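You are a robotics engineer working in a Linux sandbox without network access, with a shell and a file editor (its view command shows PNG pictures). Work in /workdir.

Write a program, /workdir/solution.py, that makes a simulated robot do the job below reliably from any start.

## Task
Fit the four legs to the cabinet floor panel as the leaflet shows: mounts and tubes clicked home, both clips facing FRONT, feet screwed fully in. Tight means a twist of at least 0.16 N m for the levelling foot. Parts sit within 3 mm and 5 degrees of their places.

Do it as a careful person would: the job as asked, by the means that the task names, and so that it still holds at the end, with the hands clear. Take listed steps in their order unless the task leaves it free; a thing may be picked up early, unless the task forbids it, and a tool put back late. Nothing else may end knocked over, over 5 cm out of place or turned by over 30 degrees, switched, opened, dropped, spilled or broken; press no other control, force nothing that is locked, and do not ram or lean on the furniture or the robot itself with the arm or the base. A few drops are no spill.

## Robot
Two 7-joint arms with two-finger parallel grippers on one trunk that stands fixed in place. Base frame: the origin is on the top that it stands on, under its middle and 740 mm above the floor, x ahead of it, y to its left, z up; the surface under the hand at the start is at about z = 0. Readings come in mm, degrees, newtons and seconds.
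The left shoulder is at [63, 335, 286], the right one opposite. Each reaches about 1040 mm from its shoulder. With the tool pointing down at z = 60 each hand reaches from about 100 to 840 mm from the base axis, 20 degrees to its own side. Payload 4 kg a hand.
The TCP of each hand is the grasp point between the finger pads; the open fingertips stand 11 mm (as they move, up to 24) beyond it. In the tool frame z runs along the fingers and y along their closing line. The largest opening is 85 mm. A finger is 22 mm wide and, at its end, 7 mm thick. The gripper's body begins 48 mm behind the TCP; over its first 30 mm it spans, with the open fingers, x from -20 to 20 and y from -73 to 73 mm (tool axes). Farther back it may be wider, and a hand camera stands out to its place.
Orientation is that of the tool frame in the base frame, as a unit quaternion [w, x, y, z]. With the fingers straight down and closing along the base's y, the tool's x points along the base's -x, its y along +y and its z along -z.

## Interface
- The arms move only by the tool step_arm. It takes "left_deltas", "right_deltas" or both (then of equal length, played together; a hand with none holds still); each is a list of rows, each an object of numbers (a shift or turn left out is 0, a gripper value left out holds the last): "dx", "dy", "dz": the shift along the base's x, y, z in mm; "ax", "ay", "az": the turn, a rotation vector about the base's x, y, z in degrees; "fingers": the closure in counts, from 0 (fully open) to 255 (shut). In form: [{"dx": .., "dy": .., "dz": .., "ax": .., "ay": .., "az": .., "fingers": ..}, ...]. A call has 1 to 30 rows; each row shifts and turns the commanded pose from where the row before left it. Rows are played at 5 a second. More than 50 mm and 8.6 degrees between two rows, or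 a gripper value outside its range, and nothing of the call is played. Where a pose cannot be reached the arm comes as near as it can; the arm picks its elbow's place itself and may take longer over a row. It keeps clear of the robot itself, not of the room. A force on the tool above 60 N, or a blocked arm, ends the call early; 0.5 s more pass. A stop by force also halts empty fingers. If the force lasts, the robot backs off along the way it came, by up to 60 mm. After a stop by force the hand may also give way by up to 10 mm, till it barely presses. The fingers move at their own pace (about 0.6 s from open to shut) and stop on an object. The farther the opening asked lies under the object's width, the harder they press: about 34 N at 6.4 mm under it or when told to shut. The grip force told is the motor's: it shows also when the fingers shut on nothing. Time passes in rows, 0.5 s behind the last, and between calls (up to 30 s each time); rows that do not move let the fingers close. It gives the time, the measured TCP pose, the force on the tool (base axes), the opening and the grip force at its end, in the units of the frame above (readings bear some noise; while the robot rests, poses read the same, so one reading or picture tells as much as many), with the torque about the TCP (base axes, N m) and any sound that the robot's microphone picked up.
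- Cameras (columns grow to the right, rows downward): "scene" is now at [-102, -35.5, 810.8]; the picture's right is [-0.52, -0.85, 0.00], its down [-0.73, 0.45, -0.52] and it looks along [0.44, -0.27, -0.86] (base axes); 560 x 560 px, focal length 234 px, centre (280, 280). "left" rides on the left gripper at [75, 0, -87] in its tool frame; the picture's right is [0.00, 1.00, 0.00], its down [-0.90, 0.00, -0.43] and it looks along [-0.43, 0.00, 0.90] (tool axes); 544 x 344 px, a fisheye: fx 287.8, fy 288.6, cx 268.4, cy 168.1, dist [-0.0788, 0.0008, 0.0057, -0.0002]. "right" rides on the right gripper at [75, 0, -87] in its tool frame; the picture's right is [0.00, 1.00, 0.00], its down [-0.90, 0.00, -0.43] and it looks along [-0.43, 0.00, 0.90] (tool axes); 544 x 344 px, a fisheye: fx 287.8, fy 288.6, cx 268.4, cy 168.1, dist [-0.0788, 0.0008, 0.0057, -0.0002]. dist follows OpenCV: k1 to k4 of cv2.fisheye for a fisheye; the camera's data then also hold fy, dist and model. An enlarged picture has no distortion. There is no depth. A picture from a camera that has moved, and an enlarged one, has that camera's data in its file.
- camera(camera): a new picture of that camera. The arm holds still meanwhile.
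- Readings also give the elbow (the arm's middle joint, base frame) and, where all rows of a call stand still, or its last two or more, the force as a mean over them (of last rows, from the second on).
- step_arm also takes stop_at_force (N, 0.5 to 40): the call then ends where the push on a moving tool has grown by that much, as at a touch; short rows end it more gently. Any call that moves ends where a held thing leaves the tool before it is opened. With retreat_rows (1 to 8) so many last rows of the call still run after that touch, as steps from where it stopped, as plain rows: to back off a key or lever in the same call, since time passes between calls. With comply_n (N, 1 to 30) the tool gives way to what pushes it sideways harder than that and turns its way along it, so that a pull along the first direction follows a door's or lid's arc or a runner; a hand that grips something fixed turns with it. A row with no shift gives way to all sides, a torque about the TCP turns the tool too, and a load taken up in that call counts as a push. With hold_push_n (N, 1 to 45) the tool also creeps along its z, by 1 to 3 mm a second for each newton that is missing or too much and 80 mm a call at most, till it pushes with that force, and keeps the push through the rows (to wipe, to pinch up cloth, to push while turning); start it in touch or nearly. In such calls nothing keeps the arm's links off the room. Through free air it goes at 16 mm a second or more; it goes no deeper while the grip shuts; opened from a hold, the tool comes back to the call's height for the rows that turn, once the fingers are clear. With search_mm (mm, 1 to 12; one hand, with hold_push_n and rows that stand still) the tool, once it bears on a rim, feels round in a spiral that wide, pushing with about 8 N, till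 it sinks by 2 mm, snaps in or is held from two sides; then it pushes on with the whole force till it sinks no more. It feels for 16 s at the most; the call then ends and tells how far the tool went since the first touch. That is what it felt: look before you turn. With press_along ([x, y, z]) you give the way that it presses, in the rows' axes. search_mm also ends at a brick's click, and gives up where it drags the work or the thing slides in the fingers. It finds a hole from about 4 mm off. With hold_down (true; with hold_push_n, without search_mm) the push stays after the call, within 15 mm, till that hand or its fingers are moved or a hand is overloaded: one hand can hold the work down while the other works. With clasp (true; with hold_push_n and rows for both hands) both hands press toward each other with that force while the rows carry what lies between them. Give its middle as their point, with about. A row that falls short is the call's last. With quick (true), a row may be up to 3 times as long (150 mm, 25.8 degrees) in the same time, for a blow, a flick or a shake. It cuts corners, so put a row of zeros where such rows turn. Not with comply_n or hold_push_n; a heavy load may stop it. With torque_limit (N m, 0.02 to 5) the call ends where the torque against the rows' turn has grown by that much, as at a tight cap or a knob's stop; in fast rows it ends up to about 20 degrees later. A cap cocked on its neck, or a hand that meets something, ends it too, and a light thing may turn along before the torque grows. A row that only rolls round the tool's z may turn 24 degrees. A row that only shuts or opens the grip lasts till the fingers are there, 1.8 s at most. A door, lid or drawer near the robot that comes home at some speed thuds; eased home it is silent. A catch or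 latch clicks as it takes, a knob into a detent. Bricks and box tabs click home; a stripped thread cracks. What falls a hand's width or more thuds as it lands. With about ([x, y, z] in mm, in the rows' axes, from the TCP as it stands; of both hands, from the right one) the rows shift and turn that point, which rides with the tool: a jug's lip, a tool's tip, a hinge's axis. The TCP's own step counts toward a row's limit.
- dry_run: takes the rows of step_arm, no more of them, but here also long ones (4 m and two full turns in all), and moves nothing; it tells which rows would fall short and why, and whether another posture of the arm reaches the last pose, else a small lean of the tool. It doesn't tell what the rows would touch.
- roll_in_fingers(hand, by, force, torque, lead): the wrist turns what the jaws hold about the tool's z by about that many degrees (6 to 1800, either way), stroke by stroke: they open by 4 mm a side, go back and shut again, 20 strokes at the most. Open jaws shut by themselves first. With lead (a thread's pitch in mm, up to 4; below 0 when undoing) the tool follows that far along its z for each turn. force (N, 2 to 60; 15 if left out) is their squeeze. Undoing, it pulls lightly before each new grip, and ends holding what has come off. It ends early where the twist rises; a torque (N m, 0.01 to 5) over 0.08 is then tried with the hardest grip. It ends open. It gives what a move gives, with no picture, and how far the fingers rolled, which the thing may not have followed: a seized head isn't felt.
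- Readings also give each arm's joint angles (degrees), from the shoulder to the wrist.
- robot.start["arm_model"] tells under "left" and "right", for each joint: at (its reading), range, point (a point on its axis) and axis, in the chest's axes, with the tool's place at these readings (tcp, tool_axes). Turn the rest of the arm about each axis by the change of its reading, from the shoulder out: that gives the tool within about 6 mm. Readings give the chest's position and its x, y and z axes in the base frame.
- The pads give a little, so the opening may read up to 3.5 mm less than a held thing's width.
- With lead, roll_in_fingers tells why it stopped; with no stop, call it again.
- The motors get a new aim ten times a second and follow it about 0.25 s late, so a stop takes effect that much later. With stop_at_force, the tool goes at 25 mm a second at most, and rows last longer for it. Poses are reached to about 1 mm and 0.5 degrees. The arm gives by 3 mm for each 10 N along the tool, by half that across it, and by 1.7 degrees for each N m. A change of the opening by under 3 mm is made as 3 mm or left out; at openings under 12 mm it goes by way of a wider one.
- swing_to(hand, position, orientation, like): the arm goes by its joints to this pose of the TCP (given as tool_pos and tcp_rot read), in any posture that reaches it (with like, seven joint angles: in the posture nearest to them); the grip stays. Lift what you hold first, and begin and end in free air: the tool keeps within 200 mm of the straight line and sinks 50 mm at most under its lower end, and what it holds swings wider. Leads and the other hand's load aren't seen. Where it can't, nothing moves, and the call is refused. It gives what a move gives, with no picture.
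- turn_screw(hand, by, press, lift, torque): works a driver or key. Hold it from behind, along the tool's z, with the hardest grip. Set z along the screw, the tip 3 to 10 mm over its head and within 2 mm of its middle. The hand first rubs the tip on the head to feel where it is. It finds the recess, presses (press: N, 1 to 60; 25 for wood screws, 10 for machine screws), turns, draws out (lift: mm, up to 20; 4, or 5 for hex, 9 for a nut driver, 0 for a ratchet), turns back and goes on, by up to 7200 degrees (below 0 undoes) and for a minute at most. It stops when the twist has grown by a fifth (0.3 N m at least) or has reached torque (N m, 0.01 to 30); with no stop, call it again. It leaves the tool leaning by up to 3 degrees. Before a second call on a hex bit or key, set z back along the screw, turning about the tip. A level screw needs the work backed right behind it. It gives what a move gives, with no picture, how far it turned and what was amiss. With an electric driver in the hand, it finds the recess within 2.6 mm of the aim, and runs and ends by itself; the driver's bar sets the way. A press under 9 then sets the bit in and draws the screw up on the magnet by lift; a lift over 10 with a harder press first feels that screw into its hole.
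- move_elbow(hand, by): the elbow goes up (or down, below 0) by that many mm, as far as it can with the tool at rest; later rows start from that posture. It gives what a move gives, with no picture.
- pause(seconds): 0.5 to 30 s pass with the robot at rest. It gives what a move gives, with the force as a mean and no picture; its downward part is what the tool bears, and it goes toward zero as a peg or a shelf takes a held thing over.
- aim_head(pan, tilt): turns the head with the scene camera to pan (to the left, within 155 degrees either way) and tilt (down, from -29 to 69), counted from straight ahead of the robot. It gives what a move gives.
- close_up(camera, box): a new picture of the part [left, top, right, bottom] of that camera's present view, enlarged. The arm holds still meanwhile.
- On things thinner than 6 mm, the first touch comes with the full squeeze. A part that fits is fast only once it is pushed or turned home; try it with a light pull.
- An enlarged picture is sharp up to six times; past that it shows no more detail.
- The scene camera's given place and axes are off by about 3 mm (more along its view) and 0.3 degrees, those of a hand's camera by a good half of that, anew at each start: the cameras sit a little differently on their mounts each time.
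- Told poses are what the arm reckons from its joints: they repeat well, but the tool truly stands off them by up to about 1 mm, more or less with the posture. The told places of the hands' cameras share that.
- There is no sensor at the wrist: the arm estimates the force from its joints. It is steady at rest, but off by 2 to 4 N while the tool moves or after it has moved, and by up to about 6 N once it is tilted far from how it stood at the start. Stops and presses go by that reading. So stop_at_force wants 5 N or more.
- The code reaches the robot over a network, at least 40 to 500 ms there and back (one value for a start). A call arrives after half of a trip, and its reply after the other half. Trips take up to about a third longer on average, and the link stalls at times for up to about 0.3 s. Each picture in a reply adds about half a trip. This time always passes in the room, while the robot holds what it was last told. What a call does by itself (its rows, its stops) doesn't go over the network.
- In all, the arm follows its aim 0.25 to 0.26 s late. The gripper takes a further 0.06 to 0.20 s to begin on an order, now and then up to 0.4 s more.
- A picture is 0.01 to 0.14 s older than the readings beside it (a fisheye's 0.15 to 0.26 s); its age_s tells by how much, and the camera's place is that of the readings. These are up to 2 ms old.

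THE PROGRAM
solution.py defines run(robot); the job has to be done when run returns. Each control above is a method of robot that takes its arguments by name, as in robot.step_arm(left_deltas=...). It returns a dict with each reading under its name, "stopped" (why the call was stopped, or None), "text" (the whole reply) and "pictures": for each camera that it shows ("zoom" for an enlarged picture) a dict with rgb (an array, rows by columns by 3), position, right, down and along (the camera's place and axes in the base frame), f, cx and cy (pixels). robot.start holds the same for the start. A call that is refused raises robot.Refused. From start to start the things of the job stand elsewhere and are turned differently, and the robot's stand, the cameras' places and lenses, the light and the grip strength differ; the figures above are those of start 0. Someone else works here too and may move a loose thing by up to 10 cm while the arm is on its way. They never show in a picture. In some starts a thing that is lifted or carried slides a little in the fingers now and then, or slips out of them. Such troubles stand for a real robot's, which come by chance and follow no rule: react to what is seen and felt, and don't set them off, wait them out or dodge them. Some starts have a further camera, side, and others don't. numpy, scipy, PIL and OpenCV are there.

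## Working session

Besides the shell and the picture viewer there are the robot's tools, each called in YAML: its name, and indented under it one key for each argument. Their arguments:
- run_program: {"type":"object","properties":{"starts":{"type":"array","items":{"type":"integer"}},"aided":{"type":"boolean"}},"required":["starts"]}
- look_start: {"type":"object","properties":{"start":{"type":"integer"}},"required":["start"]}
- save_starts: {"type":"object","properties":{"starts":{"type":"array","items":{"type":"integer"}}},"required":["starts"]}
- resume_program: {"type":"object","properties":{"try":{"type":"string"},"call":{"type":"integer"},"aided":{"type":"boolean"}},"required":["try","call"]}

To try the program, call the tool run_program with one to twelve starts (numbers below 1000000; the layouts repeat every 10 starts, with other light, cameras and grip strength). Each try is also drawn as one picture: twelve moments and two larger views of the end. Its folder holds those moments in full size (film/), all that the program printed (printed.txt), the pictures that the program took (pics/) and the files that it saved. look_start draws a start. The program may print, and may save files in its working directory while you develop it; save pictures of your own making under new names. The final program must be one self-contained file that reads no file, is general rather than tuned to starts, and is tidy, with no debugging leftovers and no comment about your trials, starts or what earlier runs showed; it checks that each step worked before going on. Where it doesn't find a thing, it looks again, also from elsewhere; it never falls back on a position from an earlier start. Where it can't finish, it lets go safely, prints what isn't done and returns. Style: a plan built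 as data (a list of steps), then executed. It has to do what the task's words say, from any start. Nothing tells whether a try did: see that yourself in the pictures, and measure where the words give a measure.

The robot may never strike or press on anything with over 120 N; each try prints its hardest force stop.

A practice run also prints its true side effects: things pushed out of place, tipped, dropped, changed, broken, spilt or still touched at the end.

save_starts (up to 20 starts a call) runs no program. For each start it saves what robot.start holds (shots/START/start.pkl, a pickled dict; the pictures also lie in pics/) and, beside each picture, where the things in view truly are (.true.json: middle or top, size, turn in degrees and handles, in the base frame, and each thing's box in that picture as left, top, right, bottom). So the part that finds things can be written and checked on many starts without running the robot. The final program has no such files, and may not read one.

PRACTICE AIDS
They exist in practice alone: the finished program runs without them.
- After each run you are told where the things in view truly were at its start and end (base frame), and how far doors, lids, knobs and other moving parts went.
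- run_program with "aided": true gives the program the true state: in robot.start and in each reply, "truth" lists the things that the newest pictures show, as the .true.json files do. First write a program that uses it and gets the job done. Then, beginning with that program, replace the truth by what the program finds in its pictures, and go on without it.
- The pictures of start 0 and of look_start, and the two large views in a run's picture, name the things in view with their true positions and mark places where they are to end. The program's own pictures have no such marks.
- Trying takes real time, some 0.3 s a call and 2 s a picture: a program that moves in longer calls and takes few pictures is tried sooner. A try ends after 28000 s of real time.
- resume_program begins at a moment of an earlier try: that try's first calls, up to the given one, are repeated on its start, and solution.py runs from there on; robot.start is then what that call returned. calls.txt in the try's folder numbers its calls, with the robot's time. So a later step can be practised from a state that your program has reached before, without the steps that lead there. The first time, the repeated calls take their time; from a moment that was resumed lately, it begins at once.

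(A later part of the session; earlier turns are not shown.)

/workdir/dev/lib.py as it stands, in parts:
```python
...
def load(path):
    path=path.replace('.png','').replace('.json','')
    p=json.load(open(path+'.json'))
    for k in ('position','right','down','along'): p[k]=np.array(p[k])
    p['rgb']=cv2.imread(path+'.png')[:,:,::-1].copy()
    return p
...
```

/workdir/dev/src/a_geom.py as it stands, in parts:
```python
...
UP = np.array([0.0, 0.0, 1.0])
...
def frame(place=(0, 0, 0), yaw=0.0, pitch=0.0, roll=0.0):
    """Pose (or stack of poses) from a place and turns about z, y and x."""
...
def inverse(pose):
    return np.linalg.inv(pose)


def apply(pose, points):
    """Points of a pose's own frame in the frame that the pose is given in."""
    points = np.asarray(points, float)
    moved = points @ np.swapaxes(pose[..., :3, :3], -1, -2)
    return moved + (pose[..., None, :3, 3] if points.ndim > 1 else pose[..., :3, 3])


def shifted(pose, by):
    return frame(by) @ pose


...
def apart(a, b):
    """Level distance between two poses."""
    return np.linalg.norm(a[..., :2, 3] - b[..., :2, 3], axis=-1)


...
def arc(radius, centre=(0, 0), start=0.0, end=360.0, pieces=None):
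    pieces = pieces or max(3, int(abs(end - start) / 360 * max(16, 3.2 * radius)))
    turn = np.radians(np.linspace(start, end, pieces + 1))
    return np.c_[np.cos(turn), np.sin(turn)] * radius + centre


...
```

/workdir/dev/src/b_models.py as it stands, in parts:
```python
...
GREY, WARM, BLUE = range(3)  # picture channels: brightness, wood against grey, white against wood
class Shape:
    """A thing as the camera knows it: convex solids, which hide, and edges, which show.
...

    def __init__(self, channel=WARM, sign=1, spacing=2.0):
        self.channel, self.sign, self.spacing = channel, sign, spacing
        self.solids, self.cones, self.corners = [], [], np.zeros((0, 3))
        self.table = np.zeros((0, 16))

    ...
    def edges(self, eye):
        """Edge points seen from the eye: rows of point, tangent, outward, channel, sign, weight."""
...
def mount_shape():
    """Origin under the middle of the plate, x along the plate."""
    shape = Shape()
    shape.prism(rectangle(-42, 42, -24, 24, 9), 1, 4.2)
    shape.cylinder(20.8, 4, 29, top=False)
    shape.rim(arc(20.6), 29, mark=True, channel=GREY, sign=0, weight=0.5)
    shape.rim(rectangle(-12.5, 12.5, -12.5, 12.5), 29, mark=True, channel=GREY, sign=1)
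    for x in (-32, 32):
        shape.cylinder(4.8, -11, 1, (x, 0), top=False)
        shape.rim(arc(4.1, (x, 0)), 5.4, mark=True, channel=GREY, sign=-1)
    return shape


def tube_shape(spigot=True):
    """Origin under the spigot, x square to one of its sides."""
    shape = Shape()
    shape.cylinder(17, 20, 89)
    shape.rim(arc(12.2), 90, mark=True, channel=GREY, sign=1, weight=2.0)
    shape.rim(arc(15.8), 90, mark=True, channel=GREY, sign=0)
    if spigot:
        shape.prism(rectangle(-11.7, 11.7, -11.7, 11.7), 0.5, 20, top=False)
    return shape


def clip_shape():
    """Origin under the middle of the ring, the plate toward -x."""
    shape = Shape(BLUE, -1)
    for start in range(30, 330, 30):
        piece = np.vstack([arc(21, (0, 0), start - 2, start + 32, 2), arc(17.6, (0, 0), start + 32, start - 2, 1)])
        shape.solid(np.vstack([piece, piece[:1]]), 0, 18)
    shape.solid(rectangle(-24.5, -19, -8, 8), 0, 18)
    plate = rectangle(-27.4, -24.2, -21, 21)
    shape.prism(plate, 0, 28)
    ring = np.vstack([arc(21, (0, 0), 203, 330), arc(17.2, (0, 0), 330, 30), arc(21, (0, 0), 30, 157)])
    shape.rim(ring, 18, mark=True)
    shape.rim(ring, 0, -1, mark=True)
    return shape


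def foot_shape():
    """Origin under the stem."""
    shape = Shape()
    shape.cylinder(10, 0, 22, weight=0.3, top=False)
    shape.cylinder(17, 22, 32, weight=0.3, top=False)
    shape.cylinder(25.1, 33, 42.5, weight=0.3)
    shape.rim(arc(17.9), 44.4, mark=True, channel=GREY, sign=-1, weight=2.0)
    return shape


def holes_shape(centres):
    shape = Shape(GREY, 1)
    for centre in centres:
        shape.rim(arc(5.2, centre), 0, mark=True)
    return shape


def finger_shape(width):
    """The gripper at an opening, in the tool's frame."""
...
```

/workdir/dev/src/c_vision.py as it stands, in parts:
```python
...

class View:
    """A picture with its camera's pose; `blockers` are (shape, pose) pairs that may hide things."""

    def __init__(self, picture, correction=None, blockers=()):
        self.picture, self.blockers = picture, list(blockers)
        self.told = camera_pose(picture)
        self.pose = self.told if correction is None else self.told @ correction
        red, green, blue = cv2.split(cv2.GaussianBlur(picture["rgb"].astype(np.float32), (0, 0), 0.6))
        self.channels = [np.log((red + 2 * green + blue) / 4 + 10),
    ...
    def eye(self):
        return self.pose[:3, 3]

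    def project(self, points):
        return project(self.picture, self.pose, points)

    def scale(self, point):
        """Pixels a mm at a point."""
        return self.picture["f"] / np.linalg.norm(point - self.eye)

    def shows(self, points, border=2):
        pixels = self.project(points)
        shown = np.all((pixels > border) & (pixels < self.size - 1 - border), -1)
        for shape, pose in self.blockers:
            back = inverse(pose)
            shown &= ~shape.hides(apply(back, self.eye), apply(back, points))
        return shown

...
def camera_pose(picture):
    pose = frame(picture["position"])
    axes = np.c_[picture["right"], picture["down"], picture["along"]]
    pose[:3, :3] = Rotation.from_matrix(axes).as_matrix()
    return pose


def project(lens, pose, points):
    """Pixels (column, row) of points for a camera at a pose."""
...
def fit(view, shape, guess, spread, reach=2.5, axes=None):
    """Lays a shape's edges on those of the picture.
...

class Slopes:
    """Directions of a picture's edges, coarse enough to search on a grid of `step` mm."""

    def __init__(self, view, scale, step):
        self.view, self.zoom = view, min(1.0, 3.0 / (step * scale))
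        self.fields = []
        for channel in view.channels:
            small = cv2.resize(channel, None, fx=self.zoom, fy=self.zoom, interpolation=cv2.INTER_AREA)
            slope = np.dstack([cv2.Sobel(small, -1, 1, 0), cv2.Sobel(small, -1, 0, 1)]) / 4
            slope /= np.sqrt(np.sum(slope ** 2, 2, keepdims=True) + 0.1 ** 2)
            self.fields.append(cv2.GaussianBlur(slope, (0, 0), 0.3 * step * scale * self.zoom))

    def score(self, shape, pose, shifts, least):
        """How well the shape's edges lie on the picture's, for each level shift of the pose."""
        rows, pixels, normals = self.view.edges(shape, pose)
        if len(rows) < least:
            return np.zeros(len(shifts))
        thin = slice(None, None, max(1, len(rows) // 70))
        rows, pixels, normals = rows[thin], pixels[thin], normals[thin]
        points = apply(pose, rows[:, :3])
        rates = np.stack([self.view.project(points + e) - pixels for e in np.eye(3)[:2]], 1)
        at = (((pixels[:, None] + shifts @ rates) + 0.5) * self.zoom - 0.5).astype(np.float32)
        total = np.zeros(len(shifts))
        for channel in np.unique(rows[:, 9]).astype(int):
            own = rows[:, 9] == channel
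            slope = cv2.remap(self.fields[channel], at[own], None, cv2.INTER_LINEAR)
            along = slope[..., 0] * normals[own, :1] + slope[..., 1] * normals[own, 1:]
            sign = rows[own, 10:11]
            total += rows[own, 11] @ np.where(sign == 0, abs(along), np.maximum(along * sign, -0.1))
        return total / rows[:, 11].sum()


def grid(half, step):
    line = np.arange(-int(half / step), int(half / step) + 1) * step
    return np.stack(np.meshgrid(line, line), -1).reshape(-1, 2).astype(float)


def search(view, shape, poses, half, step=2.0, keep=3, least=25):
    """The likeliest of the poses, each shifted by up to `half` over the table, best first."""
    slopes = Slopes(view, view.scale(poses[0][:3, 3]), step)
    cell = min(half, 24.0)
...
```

View /workdir/pics/m.png

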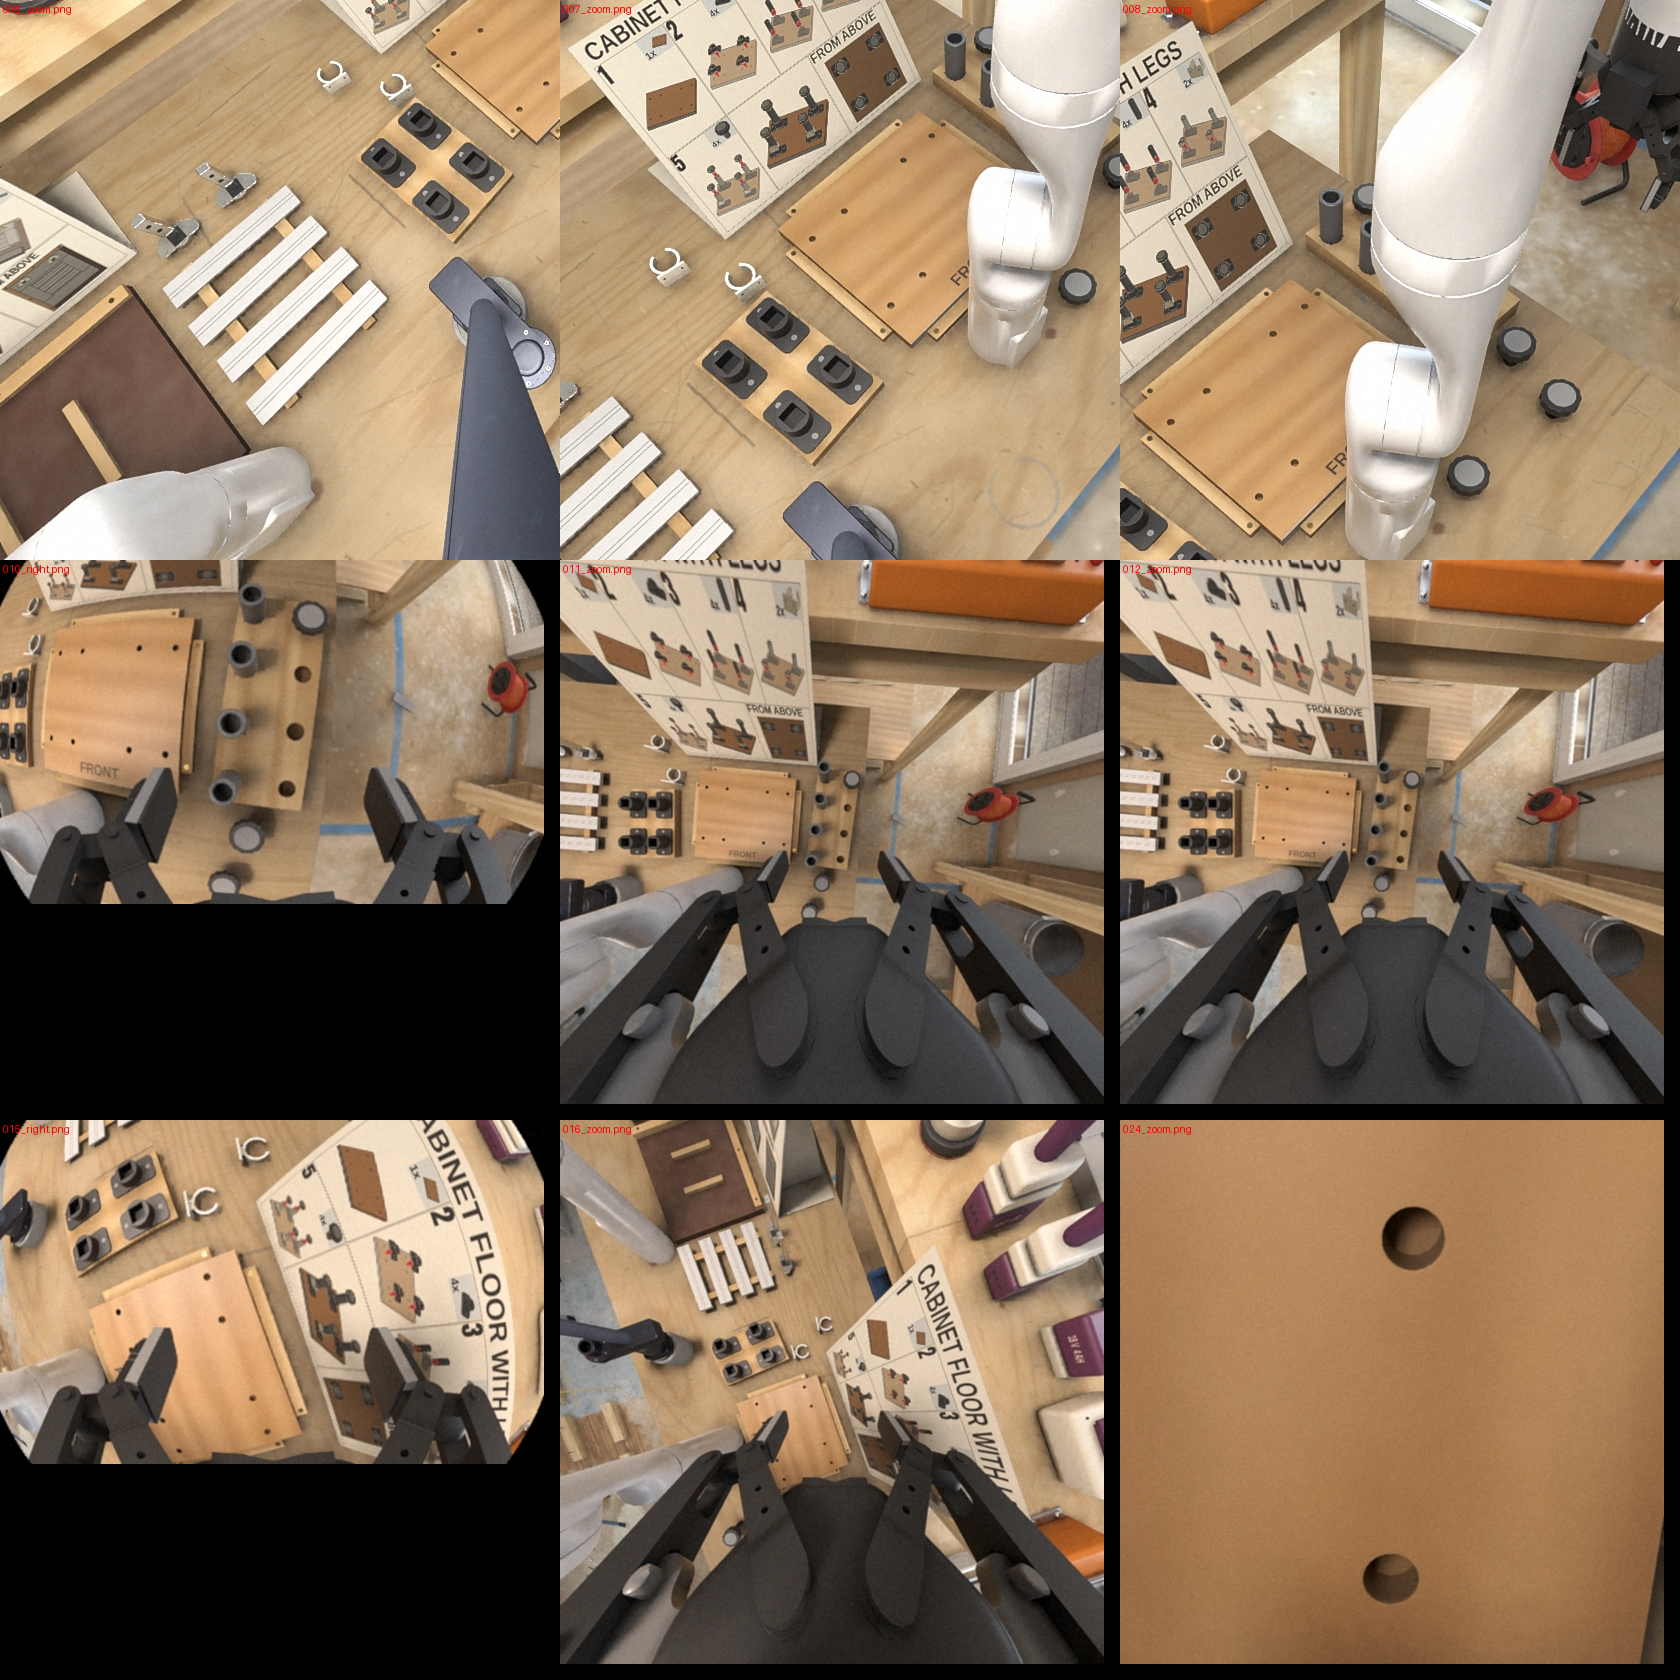

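```bash
cd /workdir/dev; python3 - <<'E'
s=open('src/c_vision.py').read()
i=s.index('class Slopes:')
s=s[:i]+'''class Slopes:
    """Directions of a picture's edges, coarse enough to search on a grid of `step` mm."""

    def __init__(self, view, scale, step=2.0):
        self.view, self.zoom = view, min(1.0, 3.0 / (step * scale))
        self.fields = []
        for channel in view.channels:
            small = cv2.resize(channel, None, fx=self.zoom, fy=self.zoom, interpolation=cv2.INTER_AREA)
            slope = np.dstack([cv2.Sobel(small, -1, 1, 0), cv2.Sobel(small, -1, 0, 1)]) / 4
            slope /= np.sqrt(np.sum(slope ** 2, 2, keepdims=True) + 0.1 ** 2)
            self.fields.append(cv2.GaussianBlur(slope, (0, 0), 0.3 * step * scale * self.zoom))

    def best(self, shape, pose, shifts):
        """The shift of the pose that lays the shape's edges best on the picture's: score and pose."""
        rows, pixels, normals = self.view.edges(shape, pose)
        if len(rows) < shape.least:
            return 0.0, pose
        thin = slice(None, None, max(1, len(rows) // 70))
        rows, pixels, normals = rows[thin], pixels[thin], normals[thin]
        points = apply(pose, rows[:, :3])
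        rates = np.stack([self.view.project(points + e) - pixels for e in np.eye(3)], 1)
        at = (((pixels[:, None] + shifts @ rates) + 0.5) * self.zoom - 0.5).astype(np.float32)
        total = np.zeros(len(shifts))
        for channel in np.unique(rows[:, 9]).astype(int):
            own = rows[:, 9] == channel
            slope = cv2.remap(self.fields[channel], at[own], None, cv2.INTER_LINEAR)
            along = slope[..., 0] * normals[own, :1] + slope[..., 1] * normals[own, 1:]
            sign = rows[own, 10:11]
            total += rows[own, 11] @ np.where(sign == 0, abs(along), np.maximum(along * sign, -0.1))
        return total.max() / rows[:, 11].sum(), shifted(pose, shifts[total.argmax()])


def grid(half, step):
    """Level shifts up to `half` either way."""
    line = np.arange(-int(half / step), int(half / step) + 1) * step
    return np.stack(np.meshgrid(line, line, 0.0), -1).reshape(-1, 3)


def search(view, shape, poses, shifts, keep=3):
    """The likeliest of the poses, each after its best shift."""
    slopes = Slopes(view, view.scale(poses[0][:3, 3]))
    found = sorted((slopes.best(shape, pose, shifts) for pose in poses), key=lambda item: -item[0])
    return [pose for _, pose in found[:keep]]


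def colour_maps(view):
    """Where a picture is dark or grey plastic, and where it is white and narrow."""
    red, _, blue = cv2.split(np.log(cv2.GaussianBlur(view.picture["rgb"].astype(np.float32), (0, 0), 0.8) + 10))
    warmth, grey = red - blue, view.channels[GREY]
    wooden = warmth > np.percentile(warmth[grey > np.percentile(grey, 30)], 55)
    wood_warmth, wood_grey = np.median(warmth[wooden]), np.median(grey[wooden])
    pale = warmth < wood_warmth - 0.22
    plastic = (pale & (grey < wood_grey + 0.15)) | (grey < wood_grey - 0.7)
    width = int(12 * view.scale(view.eye * [1, 1, 0])) | 1
    ridge = cv2.morphologyEx(view.channels[BLUE], cv2.MORPH_TOPHAT, np.ones((width, width), np.uint8))
    return plastic, pale & (ridge > 0.25)


def share_on(view, mask, places, pattern):
    """For each place, the share of the pattern's points round it that lie on the mask."""
    at = view.project(places[:, None] + pattern).astype(np.float32)
    return np.concatenate([cv2.remap(mask.astype(np.float32), chunk, None, cv2.INTER_NEAREST).mean(1)
                           for chunk in np.array_split(at, len(at) // 30000 + 1)])


def scan(view, shape, rests, cells, floor=0.25):
    """Looks for a part in any of its resting poses in the cells: (score, pose) pairs, best first."""
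    plastic, white = colour_maps(view)
    shifts, found = grid(CELL / 2, 2.0), []
    slopes = Slopes(view, view.scale(view.eye * [1, 1, 0]))
    for cell in cells[view.shows(cells + 20 * UP, -20) & (view.picture["f"] / np.linalg.norm(cells - view.eye, axis=1) > 0.45)]:
        for rest, yaws in rests:
            rest = shifted(rest, -apply(rest, shape.middle) * [1, 1, 0])
            places = apply(rest, shape.middle) + cell + shifts
            if shape.channel == BLUE:
                likely = share_on(view, white, places, np.c_[arc(19), np.zeros(61)]) > 0.25
            else:
                likely = share_on(view, plastic, places, grid(10, 5)) > 0.75
            if likely.any():
                found.append(max((slopes.best(shape, frame(cell, yaw) @ rest, shifts[likely]) for yaw in yaws),
                                 key=lambda item: item[0]))
    return sorted((item for item in found if item[0] > floor), key=lambda item: -item[0])


'''
s=s.replace("class View:","CELL = 48.0\n\n\nclass View:")
open('src/c_vision.py','w').write(s)
s=open('src/b_models.py').read()
s=s.replace("def __init__(self, channel=WARM, sign=1, spacing=2.0):\n        self.channel, self.sign, self.spacing = channel, sign, spacing","def __init__(self, middle=0.0, least=40, channel=WARM, sign=1, spacing=2.0):\n        self.middle, self.least = middle * UP, least\n        self.channel, self.sign, self.spacing = channel, sign, spacing")
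s=s.replace('x along the plate."""\n    shape = Shape()','x along the plate."""\n    shape = Shape(12, 100)')
s=s.replace('sides."""\n    shape = Shape()','sides."""\n    shape = Shape(60, 80)')
s=s.replace('Shape(BLUE, -1)','Shape(16, 70, BLUE, -1)').replace('stem."""\n    shape = Shape()','stem."""\n    shape = Shape(38, 60)').replace("Shape(GREY, 1)","Shape(0, 10 * len(centres), GREY)")
open('src/b_models.py','w').write(s)
E
cat > t5.py <<'E'
exec(open('/workdir/dev/lib.py').read())
K={'mount':(mount_shape(),[(frame((0,0,19)),np.arange(0,180,7.5))]),'tube':(tube_shape(False),[(frame((0,0,10)),[0])]),
'foot':(foot_shape(),[(frame((0,0,0)),[0]),(frame((0,0,8)),[0])]),'clip':(clip_shape(),[(frame(),np.arange(0,360,12))])}
cells=np.array([[x,y,0] for x in np.arange(-80,700,CELL) for y in np.arange(-900,420,CELL)],float)
def hand_pose(p,lens_mount): return camera_pose(p)@inverse(lens_mount)
import pickle
for s in map(int,sys.argv[1:]):
    d=f'/workdir/runs/013_start{s}/'
    truth=json.load(open(d+'truth.json'))
    mounting=inverse(frame()@np.eye(4))
    st=pickle.load(open(f'/workdir/shots/{s}/start.pkl','rb'))
    w,x,y,z=st['right_tcp_rot']; T=frame(st['right_tool_pos']); T[:3,:3]=Rotation.from_quat([x,y,z,w]).as_matrix()
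    mounting=inverse(T)@camera_pose(st['pictures']['right'])
    fs=sorted(glob.glob(d+'pics/*_right.png'))[1:]; zs=sorted(glob.glob(d+'pics/*_zoom.png'))[:3]
    for f in zs+fs:
        p=load(f); v=View(p,None,[(finger_shape(85),camera_pose(p)@inverse(mounting))] if 'right' in f else [])
        out=f'{s} {f[-13:-4]}'; t=time.time()
        for k,(S,rests) in K.items():
            got=[]
            for sc,pose in scan(v,S,rests,cells):
                if any(apart(pose,g)<25 for g in got): continue
                got.append(pose)
                q,fs_,n=fit(v,S,pose,[3,3,.01,.01,.01,8 if k in('mount','clip') else .01])
                dist=min([np.hypot(*(np.array(t_['centre'][:2])-q[:2,3])) for t_ in truth if k in t_['name']]+[999])
                out+=f' {k[0] if dist<16 else k[0].upper()+"!"}{sc*100:.0f}/{fs_*100:.0f}'
        print(out,'t%.1f'%(time.time()-t))
E
python3 t5.py 0 1 4 9
```

```text
0 /006_zoom m91/98 m90/98 m90/98 m90/98 M!39/45 M!36/45 M!36/32 M!34/35 M!33/31 M!33/35 M!33/24 M!32/38 M!30/23 M!30/25 M!27/26 M!27/22 M!26/30 T!54/44 T!52/43 T!49/41 T!46/37 T!44/40 T!38/34 T!37/30 T!37/29 T!35/33 T!33/29 T!30/26 T!26/29 F!41/40 F!41/43 F!40/42 F!39/42 F!39/37 F!37/28 F!35/40 F!34/41 F!33/52 F!33/37 F!32/33 F!31/31 F!30/30 F!29/37 F!29/28 F!26/34 F!26/32 c73/93 c71/90 C!39/40 C!38/52 C!38/48 C!36/38 C!35/36 C!34/35 C!33/35 C!32/33 C!32/30 C!32/40 C!30/29 C!30/33 C!29/26 C!29/32 C!29/34 C!28/33 C!28/32 C!27/34 C!27/22 C!27/31 C!26/31 C!26/30 C!26/32 t4.6
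0 /007_zoom m88/98 m87/98 m87/99 m85/98 M!52/33 M!42/38 M!40/35 M!37/29 M!32/27 M!32/30 M!31/33 M!30/24 M!29/40 M!26/33 M!26/33 M!26/28 t87/82 t87/83 t80/75 T!46/36 T!45/35 T!42/35 T!42/34 T!41/25 T!39/31 T!36/28 T!33/20 T!32/23 T!31/31 T!30/30 T!26/20 f90/99 F!42/46 F!38/39 F!37/38 F!36/39 F!35/37 F!33/16 F!31/39 F!27/31 F!26/33 F!25/30 c70/93 c66/95 C!37/42 C!36/47 C!35/46 C!34/37 C!33/30 C!33/37 C!33/38 C!32/32 C!32/33 C!31/46 C!31/42 C!30/32 C!30/36 C!30/35 C!29/38 C!29/40 C!29/29 C!29/36 C!29/31 C!28/32 C!28/34 C!27/30 C!27/38 C!27/29 C!27/31 C!27/34 C!27/30 C!25/39 C!25/24 C!25/31 C!25/37 t7.9
0 /008_zoom M!46/39 M!43/39 M!39/27 M!38/26 M!36/29 M!26/30 t89/87 t87/84 t80/77 T!42/34 T!40/31 T!36/28 T!34/22 T!33/31 T!31/20 T!27/20 f94/97 f91/99 F!41/46 F!25/29 C!37/28 C!35/45 C!32/30 C!32/29 C!32/39 C!31/42 C!31/32 C!30/37 C!30/32 C!29/46 C!29/41 C!28/37 C!26/27 C!25/31 C!25/40 t3.2
0 010_right M!59/35 M!41/25 M!39/25 M!37/20 M!35/26 M!33/16 M!27/20 M!26/7 t85/48 t84/68 t80/67 t78/49 T!58/56 T!30/24 f94/97 F!51/61 F!47/32 F!39/46 F!33/37 C!53/38 C!50/37 C!47/35 C!45/37 C!35/33 C!31/27 C!28/26 C!28/30 C!28/23 C!27/20 t3.0
0 015_right m92/88 m91/91 m91/89 m89/90 M!49/40 M!47/35 M!38/32 M!37/0 M!35/26 M!34/30 M!33/28 M!30/28 M!30/22 M!27/31 T!68/46 T!67/42 T!64/42 T!63/42 T!51/37 T!40/37 T!37/36 T!36/25 T!30/27 T!27/15 T!27/21 F!48/48 F!45/45 F!45/37 F!43/42 F!43/42 F!42/22 F!41/38 F!40/30 F!30/27 F!30/27 F!29/29 F!28/25 F!26/27 F!26/34 F!25/39 c80/84 C!47/35 C!44/37 C!42/33 C!37/29 C!36/37 C!34/14 C!33/31 C!31/29 C!31/27 C!31/37 C!28/22 C!26/32 C!25/18 t4.2
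0 020_right m91/94 m88/92 m88/93 m86/92 M!49/27 M!40/25 M!37/28 M!36/23 M!35/10 M!34/28 M!32/23 M!31/29 M!30/19 M!30/18 M!29/18 M!28/27 M!27/21 T!48/35 T!48/40 T!46/33 T!44/26 T!42/36 T!41/26 T!36/36 T!35/29 T!35/27 T!34/28 T!32/21 T!31/15 T!30/22 T!29/22 F!44/41 F!43/41 F!42/40 F!41/37 F!40/32 F!38/42 F!37/37 F!36/27 F!34/21 F!33/35 F!31/21 F!28/19 F!27/21 F!26/25 C!43/39 C!43/35 C!40/45 C!38/35 C!31/37 C!29/33 C!27/26 C!27/29 t4.8
1 /006_zoom m89/96 m89/97 m87/98 m87/95 M!43/30 M!41/36 M!39/30 M!39/26 M!37/33 M!37/33 M!36/28 M!34/31 M!32/30 M!28/20 M!26/19 M!26/27 M!26/17 T!61/43 T!53/39 T!51/38 T!50/44 T!50/37 T!44/8 T!43/19 T!42/37 T!42/24 T!39/32 T!38/29 T!37/28 T!36/17 T!35/27 T!33/28 T!32/21 T!30/27 T!27/24 F!43/41 F!42/45 F!42/41 F!41/43 F!38/30 F!34/35 F!34/32 F!33/42 F!32/37 F!30/32 F!29/39 F!29/28 F!28/27 F!26/28 F!26/26 c80/92 c77/91 C!44/51 C!43/54 C!40/72 C!37/37 C!37/41 C!37/36 C!35/39 C!34/39 C!34/35 C!32/40 C!31/39 C!31/25 C!29/24 C!29/22 C!29/33 C!29/33 C!29/38 C!28/24 C!28/32 C!27/29 C!26/29 t6.0
1 /007_zoom m82/98 m49/55 M!48/44 M!45/37 M!44/30 M!43/29 M!43/33 M!42/34 M!42/34 M!40/27 M!39/29 M!37/27 M!36/38 M!33/11 M!31/29 M!30/32 M!29/25 M!28/31 M!28/22 M!27/20 M!26/24 M!26/25 M!26/21 M!25/33 t86/85 t85/79 t85/82 t76/70 T!52/47 T!43/40 T!38/24 T!35/10 T!35/27 T!34/32 T!33/9 T!32/28 T!31/29 T!30/21 T!30/20 T!29/12 T!28/22 T!28/28 T!27/18 f92/95 f91/96 f91/96 F!53/63 F!39/38 F!34/19 F!30/32 F!30/21 F!26/24 F!26/22 F!26/22 F!25/27 C!38/31 C!37/31 C!34/37 C!34/38 C!34/39 C!33/31 C!32/41 C!32/32 C!32/37 C!31/41 C!31/32 C!31/28 C!30/39 C!30/35 C!29/32 C!29/34 C!27/37 C!27/32 C!26/34 C!25/33 t5.8
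1 /008_zoom M!47/42 M!44/34 M!43/35 M!43/37 M!43/33 M!42/32 M!42/9 M!37/29 M!36/30 M!32/22 M!29/22 M!28/20 M!27/10 M!27/7 M!27/15 t88/84 t84/81 t84/81 t75/70 T!60/52 T!51/46 T!41/14 T!37/11 T!35/11 T!35/25 T!35/6 T!35/26 T!31/14 T!31/19 T!30/28 T!27/22 T!27/19 f91/96 F!59/66 f47/41 f41/38 F!28/23 F!26/34 F!25/33 C!39/34 C!38/35 C!34/37 C!31/31 C!30/34 C!26/27 t3.6
1 010_right M!53/39 M!52/33 M!51/32 M!49/37 M!36/27 M!35/24 M!31/25 M!30/23 M!26/7 M!25/15 t85/50 t83/60 t82/51 t79/46 T!42/33 T!25/15 F!60/62 F!44/38 F!43/41 F!41/54 F!37/28 F!30/21 F!30/19 F!29/22 C!52/46 C!48/39 C!44/33 C!43/32 C!38/46 t3.9
1 015_right m88/90 m87/89 M!47/36 M!45/27 M!44/34 M!43/41 M!43/89 M!40/25 M!38/0 M!37/30 M!34/35 M!34/33 M!33/34 M!33/33 M!33/28 M!30/19 M!29/29 M!28/22 M!26/18 t83/70 t78/57 T!75/53 T!67/45 T!60/50 t51/29 T!40/23 T!36/39 T!29/26 T!29/25 T!26/20 F!46/49 F!42/41 F!41/42 F!40/27 F!38/38 F!34/25 F!32/31 F!31/27 F!28/31 F!25/22 C!42/38 C!42/29 C!41/35 C!40/47 C!37/38 C!37/36 C!37/45 C!35/37 C!35/35 C!33/29 C!33/34 C!32/32 C!32/33 C!29/25 C!28/0 C!27/24 C!27/19 C!27/24 t5.3
1 019_right m91/90 m84/90 m84/91 m44/32 M!42/35 M!40/31 M!38/32 M!38/34 M!35/30 M!33/23 M!33/20 M!32/21 M!32/26 M!31/25 M!31/62 M!31/29 M!29/24 M!27/20 T!61/41 T!58/46 T!52/40 T!52/51 T!47/40 T!38/40 T!38/33 T!36/30 T!36/32 T!36/36 T!34/27 T!32/21 T!27/17 F!52/40 F!47/46 F!46/45 F!42/37 F!40/38 F!38/32 F!35/45 F!33/24 F!31/20 F!30/32 F!28/20 C!48/46 C!39/27 C!35/46 C!35/29 C!34/29 C!30/29 C!28/26 C!27/18 t4.8
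4 /006_zoom m87/95 m87/92 m86/92 m82/94 M!40/40 M!34/26 M!33/33 M!33/25 M!33/27 M!33/32 M!32/21 M!30/25 M!28/25 M!28/27 M!27/24 M!27/26 M!26/20 M!25/21 T!68/46 T!60/37 T!59/40 T!56/42 T!44/36 T!42/30 T!37/26 T!37/29 T!37/28 T!36/29 T!36/31 T!36/26 T!35/22 T!33/30 T!33/28 T!32/28 T!32/18 T!31/20 T!29/14 T!27/22 T!25/16 F!44/46 F!44/44 F!43/44 F!41/35 F!41/40 F!35/32 F!33/37 F!33/34 F!32/29 F!32/26 F!32/35 F!29/21 F!28/25 F!27/25 F!26/29 F!25/16 c79/92 c71/81 C!48/43 C!42/44 C!41/42 C!37/39 C!36/46 C!34/34 C!34/33 C!33/29 C!28/31 C!27/20 C!27/27 C!27/24 t5.6
4 /007_zoom m85/95 m85/92 m82/91 m79/94 M!49/45 M!42/30 M!39/30 M!38/34 M!33/29 M!31/19 M!30/24 M!29/27 M!29/17 M!28/23 M!28/15 t84/68 T!59/47 T!54/44 T!52/40 T!51/37 T!43/41 T!42/32 T!41/38 T!41/33 T!39/40 T!37/31 T!37/29 T!35/26 T!35/23 T!33/30 T!32/26 T!32/25 T!31/27 T!30/20 T!29/20 f96/99 F!50/40 f49/55 F!42/37 F!41/42 F!40/43 F!40/40 F!40/39 F!35/29 f31/60 F!26/18 F!25/32 F!25/32 F!25/25 c76/92 c69/87 C!46/47 C!42/41 C!38/36 C!37/46 C!36/37 C!35/33 C!35/29 C!34/25 C!33/43 C!31/37 C!31/32 C!31/35 C!30/40 C!28/30 t7.1
4 /008_zoom m89/95 M!41/29 M!40/29 M!38/24 M!35/29 M!31/24 M!30/30 M!28/20 M!27/27 M!26/15 t81/68 T!47/42 T!42/31 T!35/30 T!33/23 T!33/22 T!31/22 T!31/24 T!30/16 f95/99 f95/97 f94/97 F!53/49 f49/56 F!25/30 C!48/46 C!33/28 C!33/31 C!33/40 C!30/34 C!29/35 C!29/34 C!25/28 t4.5
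4 010_right M!47/28 M!44/24 M!44/38 M!40/25 M!39/22 M!38/33 M!37/23 M!36/20 M!33/19 M!31/30 M!30/47 M!29/61 M!28/18 M!26/21 t80/65 t78/54 t78/62 t73/55 T!59/42 T!57/57 T!57/41 T!48/27 T!47/23 T!38/39 T!38/24 T!32/19 T!26/23 f96/97 f92/95 F!53/48 F!42/38 F!38/50 F!34/36 F!33/32 F!30/30 F!27/29 C!52/41 C!49/37 C!45/33 C!43/38 C!34/28 C!33/30 C!32/33 C!30/25 C!27/28 C!26/23 t4.6
4 015_right m90/84 m88/85 m87/89 m81/86 M!48/35 M!47/34 M!44/32 M!38/0 M!38/25 M!37/31 M!35/33 M!34/33 M!30/13 M!28/30 M!27/20 M!27/20 M!26/27 T!73/35 T!72/42 T!68/31 T!67/38 T!57/40 T!46/35 T!44/25 T!39/30 T!39/22 T!35/23 T!31/18 T!29/17 T!27/27 T!27/30 T!26/16 T!25/17 F!46/42 F!46/43 F!45/29 F!44/40 F!43/43 F!41/20 F!35/40 F!33/24 F!30/30 F!29/31 F!29/25 F!27/12 c74/76 c68/61 C!46/36 C!43/35 C!42/34 C!42/34 C!41/36 C!40/36 C!38/39 C!37/34 C!33/25 C!32/33 C!31/25 C!31/29 C!31/27 C!30/28 C!28/22 C!27/22 C!25/28 t5.6
4 019_right m90/92 m86/93 m83/92 m51/46 M!47/30 M!44/24 M!41/29 M!37/29 M!37/21 M!37/30 M!35/23 M!34/30 M!34/24 M!33/23 M!32/18 M!31/23 M!30/25 M!30/26 M!27/26 M!26/21 T!57/39 T!52/21 T!48/35 T!48/41 T!48/30 T!41/26 T!41/28 T!39/25 T!38/35 T!37/33 T!37/27 T!36/29 T!35/24 T!34/21 T!34/19 T!31/25 T!27/21 F!82/60 F!47/79 F!43/41 F!42/30 F!41/39 F!38/31 F!35/45 F!35/38 F!34/37 F!34/24 F!34/30 F!32/32 F!31/30 F!28/25 F!27/21 F!26/31 C!43/40 C!39/37 C!37/0 C!35/33 C!35/29 C!34/29 C!31/26 C!30/33 C!30/26 C!28/12 C!27/25 t6.1
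9 /006_zoom m91/94 m91/95 m89/94 m88/95 M!41/41 M!38/30 M!35/21 M!34/14 M!34/27 M!33/31 M!32/31 M!31/24 M!31/28 M!30/22 M!29/25 M!28/23 M!27/28 T!67/47 T!62/41 T!56/41 T!53/47 T!41/35 T!39/31 T!36/25 T!33/29 T!33/29 T!32/22 T!32/22 T!32/24 T!31/21 T!31/21 T!28/33 T!28/18 T!28/24 T!27/31 T!26/27 F!46/45 F!43/45 F!43/44 F!42/46 F!37/38 F!36/34 F!35/35 F!33/37 F!32/25 F!32/33 F!30/26 F!29/27 F!26/32 F!25/15 c86/93 c77/89 C!40/33 C!39/37 C!36/33 C!33/30 C!28/25 t4.8
9 /007_zoom m91/94 m88/96 m87/94 m83/95 M!45/31 M!41/28 M!32/27 M!31/16 M!29/22 M!28/13 M!28/27 M!28/23 M!27/25 T!59/45 T!55/39 T!49/40 T!43/39 T!41/29 T!31/19 T!31/21 T!29/25 T!28/27 T!27/30 T!27/21 T!27/20 T!26/14 F!53/34 F!43/43 F!41/42 F!39/41 F!37/43 F!34/23 F!34/16 F!31/26 c82/94 c74/92 C!41/42 C!37/52 C!35/40 C!34/32 C!34/36 C!33/31 C!33/51 C!29/32 C!29/30 C!27/36 C!27/25 C!26/46 t6.1
9 /008_zoom m88/94 m85/95 m85/94 M!48/35 M!45/32 M!41/29 M!30/30 M!29/30 M!27/14 T!55/28 T!55/41 T!40/28 T!38/39 T!35/28 T!33/20 T!33/21 f95/96 f92/96 f91/98 F!45/41 F!37/38 F!31/40 c71/95 C!35/50 C!33/40 C!33/33 C!31/24 C!31/35 C!31/31 C!30/28 C!28/39 C!27/26 C!27/36 C!27/38 C!27/28 C!26/25 C!26/30 t5.1
9 010_right m89/92 m87/91 m87/92 M!53/30 M!49/45 M!45/30 M!41/28 M!41/29 M!41/26 M!38/24 M!37/23 M!29/21 M!28/16 M!27/18 M!26/30 M!25/26 t85/66 t84/65 t83/78 t79/60 T!69/59 T!67/52 T!61/44 T!61/44 T!52/43 T!47/41 T!38/29 T!32/34 T!27/20 T!26/0 f97/98 F!40/39 F!38/42 F!38/24 F!37/30 F!36/41 F!35/37 F!33/31 F!33/37 F!32/6 F!30/39 F!29/31 F!29/29 F!28/23 F!26/28 c73/83 C!46/32 C!45/38 C!43/34 C!42/31 C!38/36 C!36/35 C!35/35 C!35/34 C!34/33 C!34/34 C!34/34 C!27/20 C!26/23 t5.4
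9 015_right m92/84 m91/83 m88/90 m85/89 M!47/33 M!46/35 M!44/31 M!35/34 M!34/37 M!32/34 M!31/28 M!30/27 M!28/10 M!27/25 T!76/42 T!71/39 T!67/44 T!66/42 T!54/41 T!48/31 T!44/30 T!42/22 T!41/41 T!39/7 T!37/29 T!35/28 T!29/17 T!27/23 T!27/25 T!27/21 F!48/45 F!48/47 F!46/23 F!45/45 F!44/45 F!37/20 F!34/36 F!32/30 F!31/18 F!30/29 F!26/31 c84/91 c72/72 C!49/50 C!46/35 C!44/34 C!40/34 C!37/27 C!36/34 C!36/28 C!34/28 C!33/29 C!31/27 C!30/32 C!30/29 C!29/23 t5.1
9 019_right m64/98 m47/61 M!43/40 M!37/20 M!35/28 M!35/29 M!34/19 M!33/21 M!32/28 M!32/30 M!31/21 M!29/18 T!49/36 T!44/34 T!43/43 T!42/38 T!38/30 T!38/29 T!36/32 T!36/28 T!36/35 T!30/24 T!29/25 T!28/18 T!27/6 T!25/23 F!69/74 F!44/33 F!41/32 F!41/39 F!39/39 F!37/17 F!36/31 F!34/34 F!33/25 F!32/26 F!30/20 F!28/28 F!28/26 C!36/77 C!34/36 C!33/28 C!33/30 C!32/31 C!32/30 C!30/23 C!28/31 C!26/26 t4.8
```

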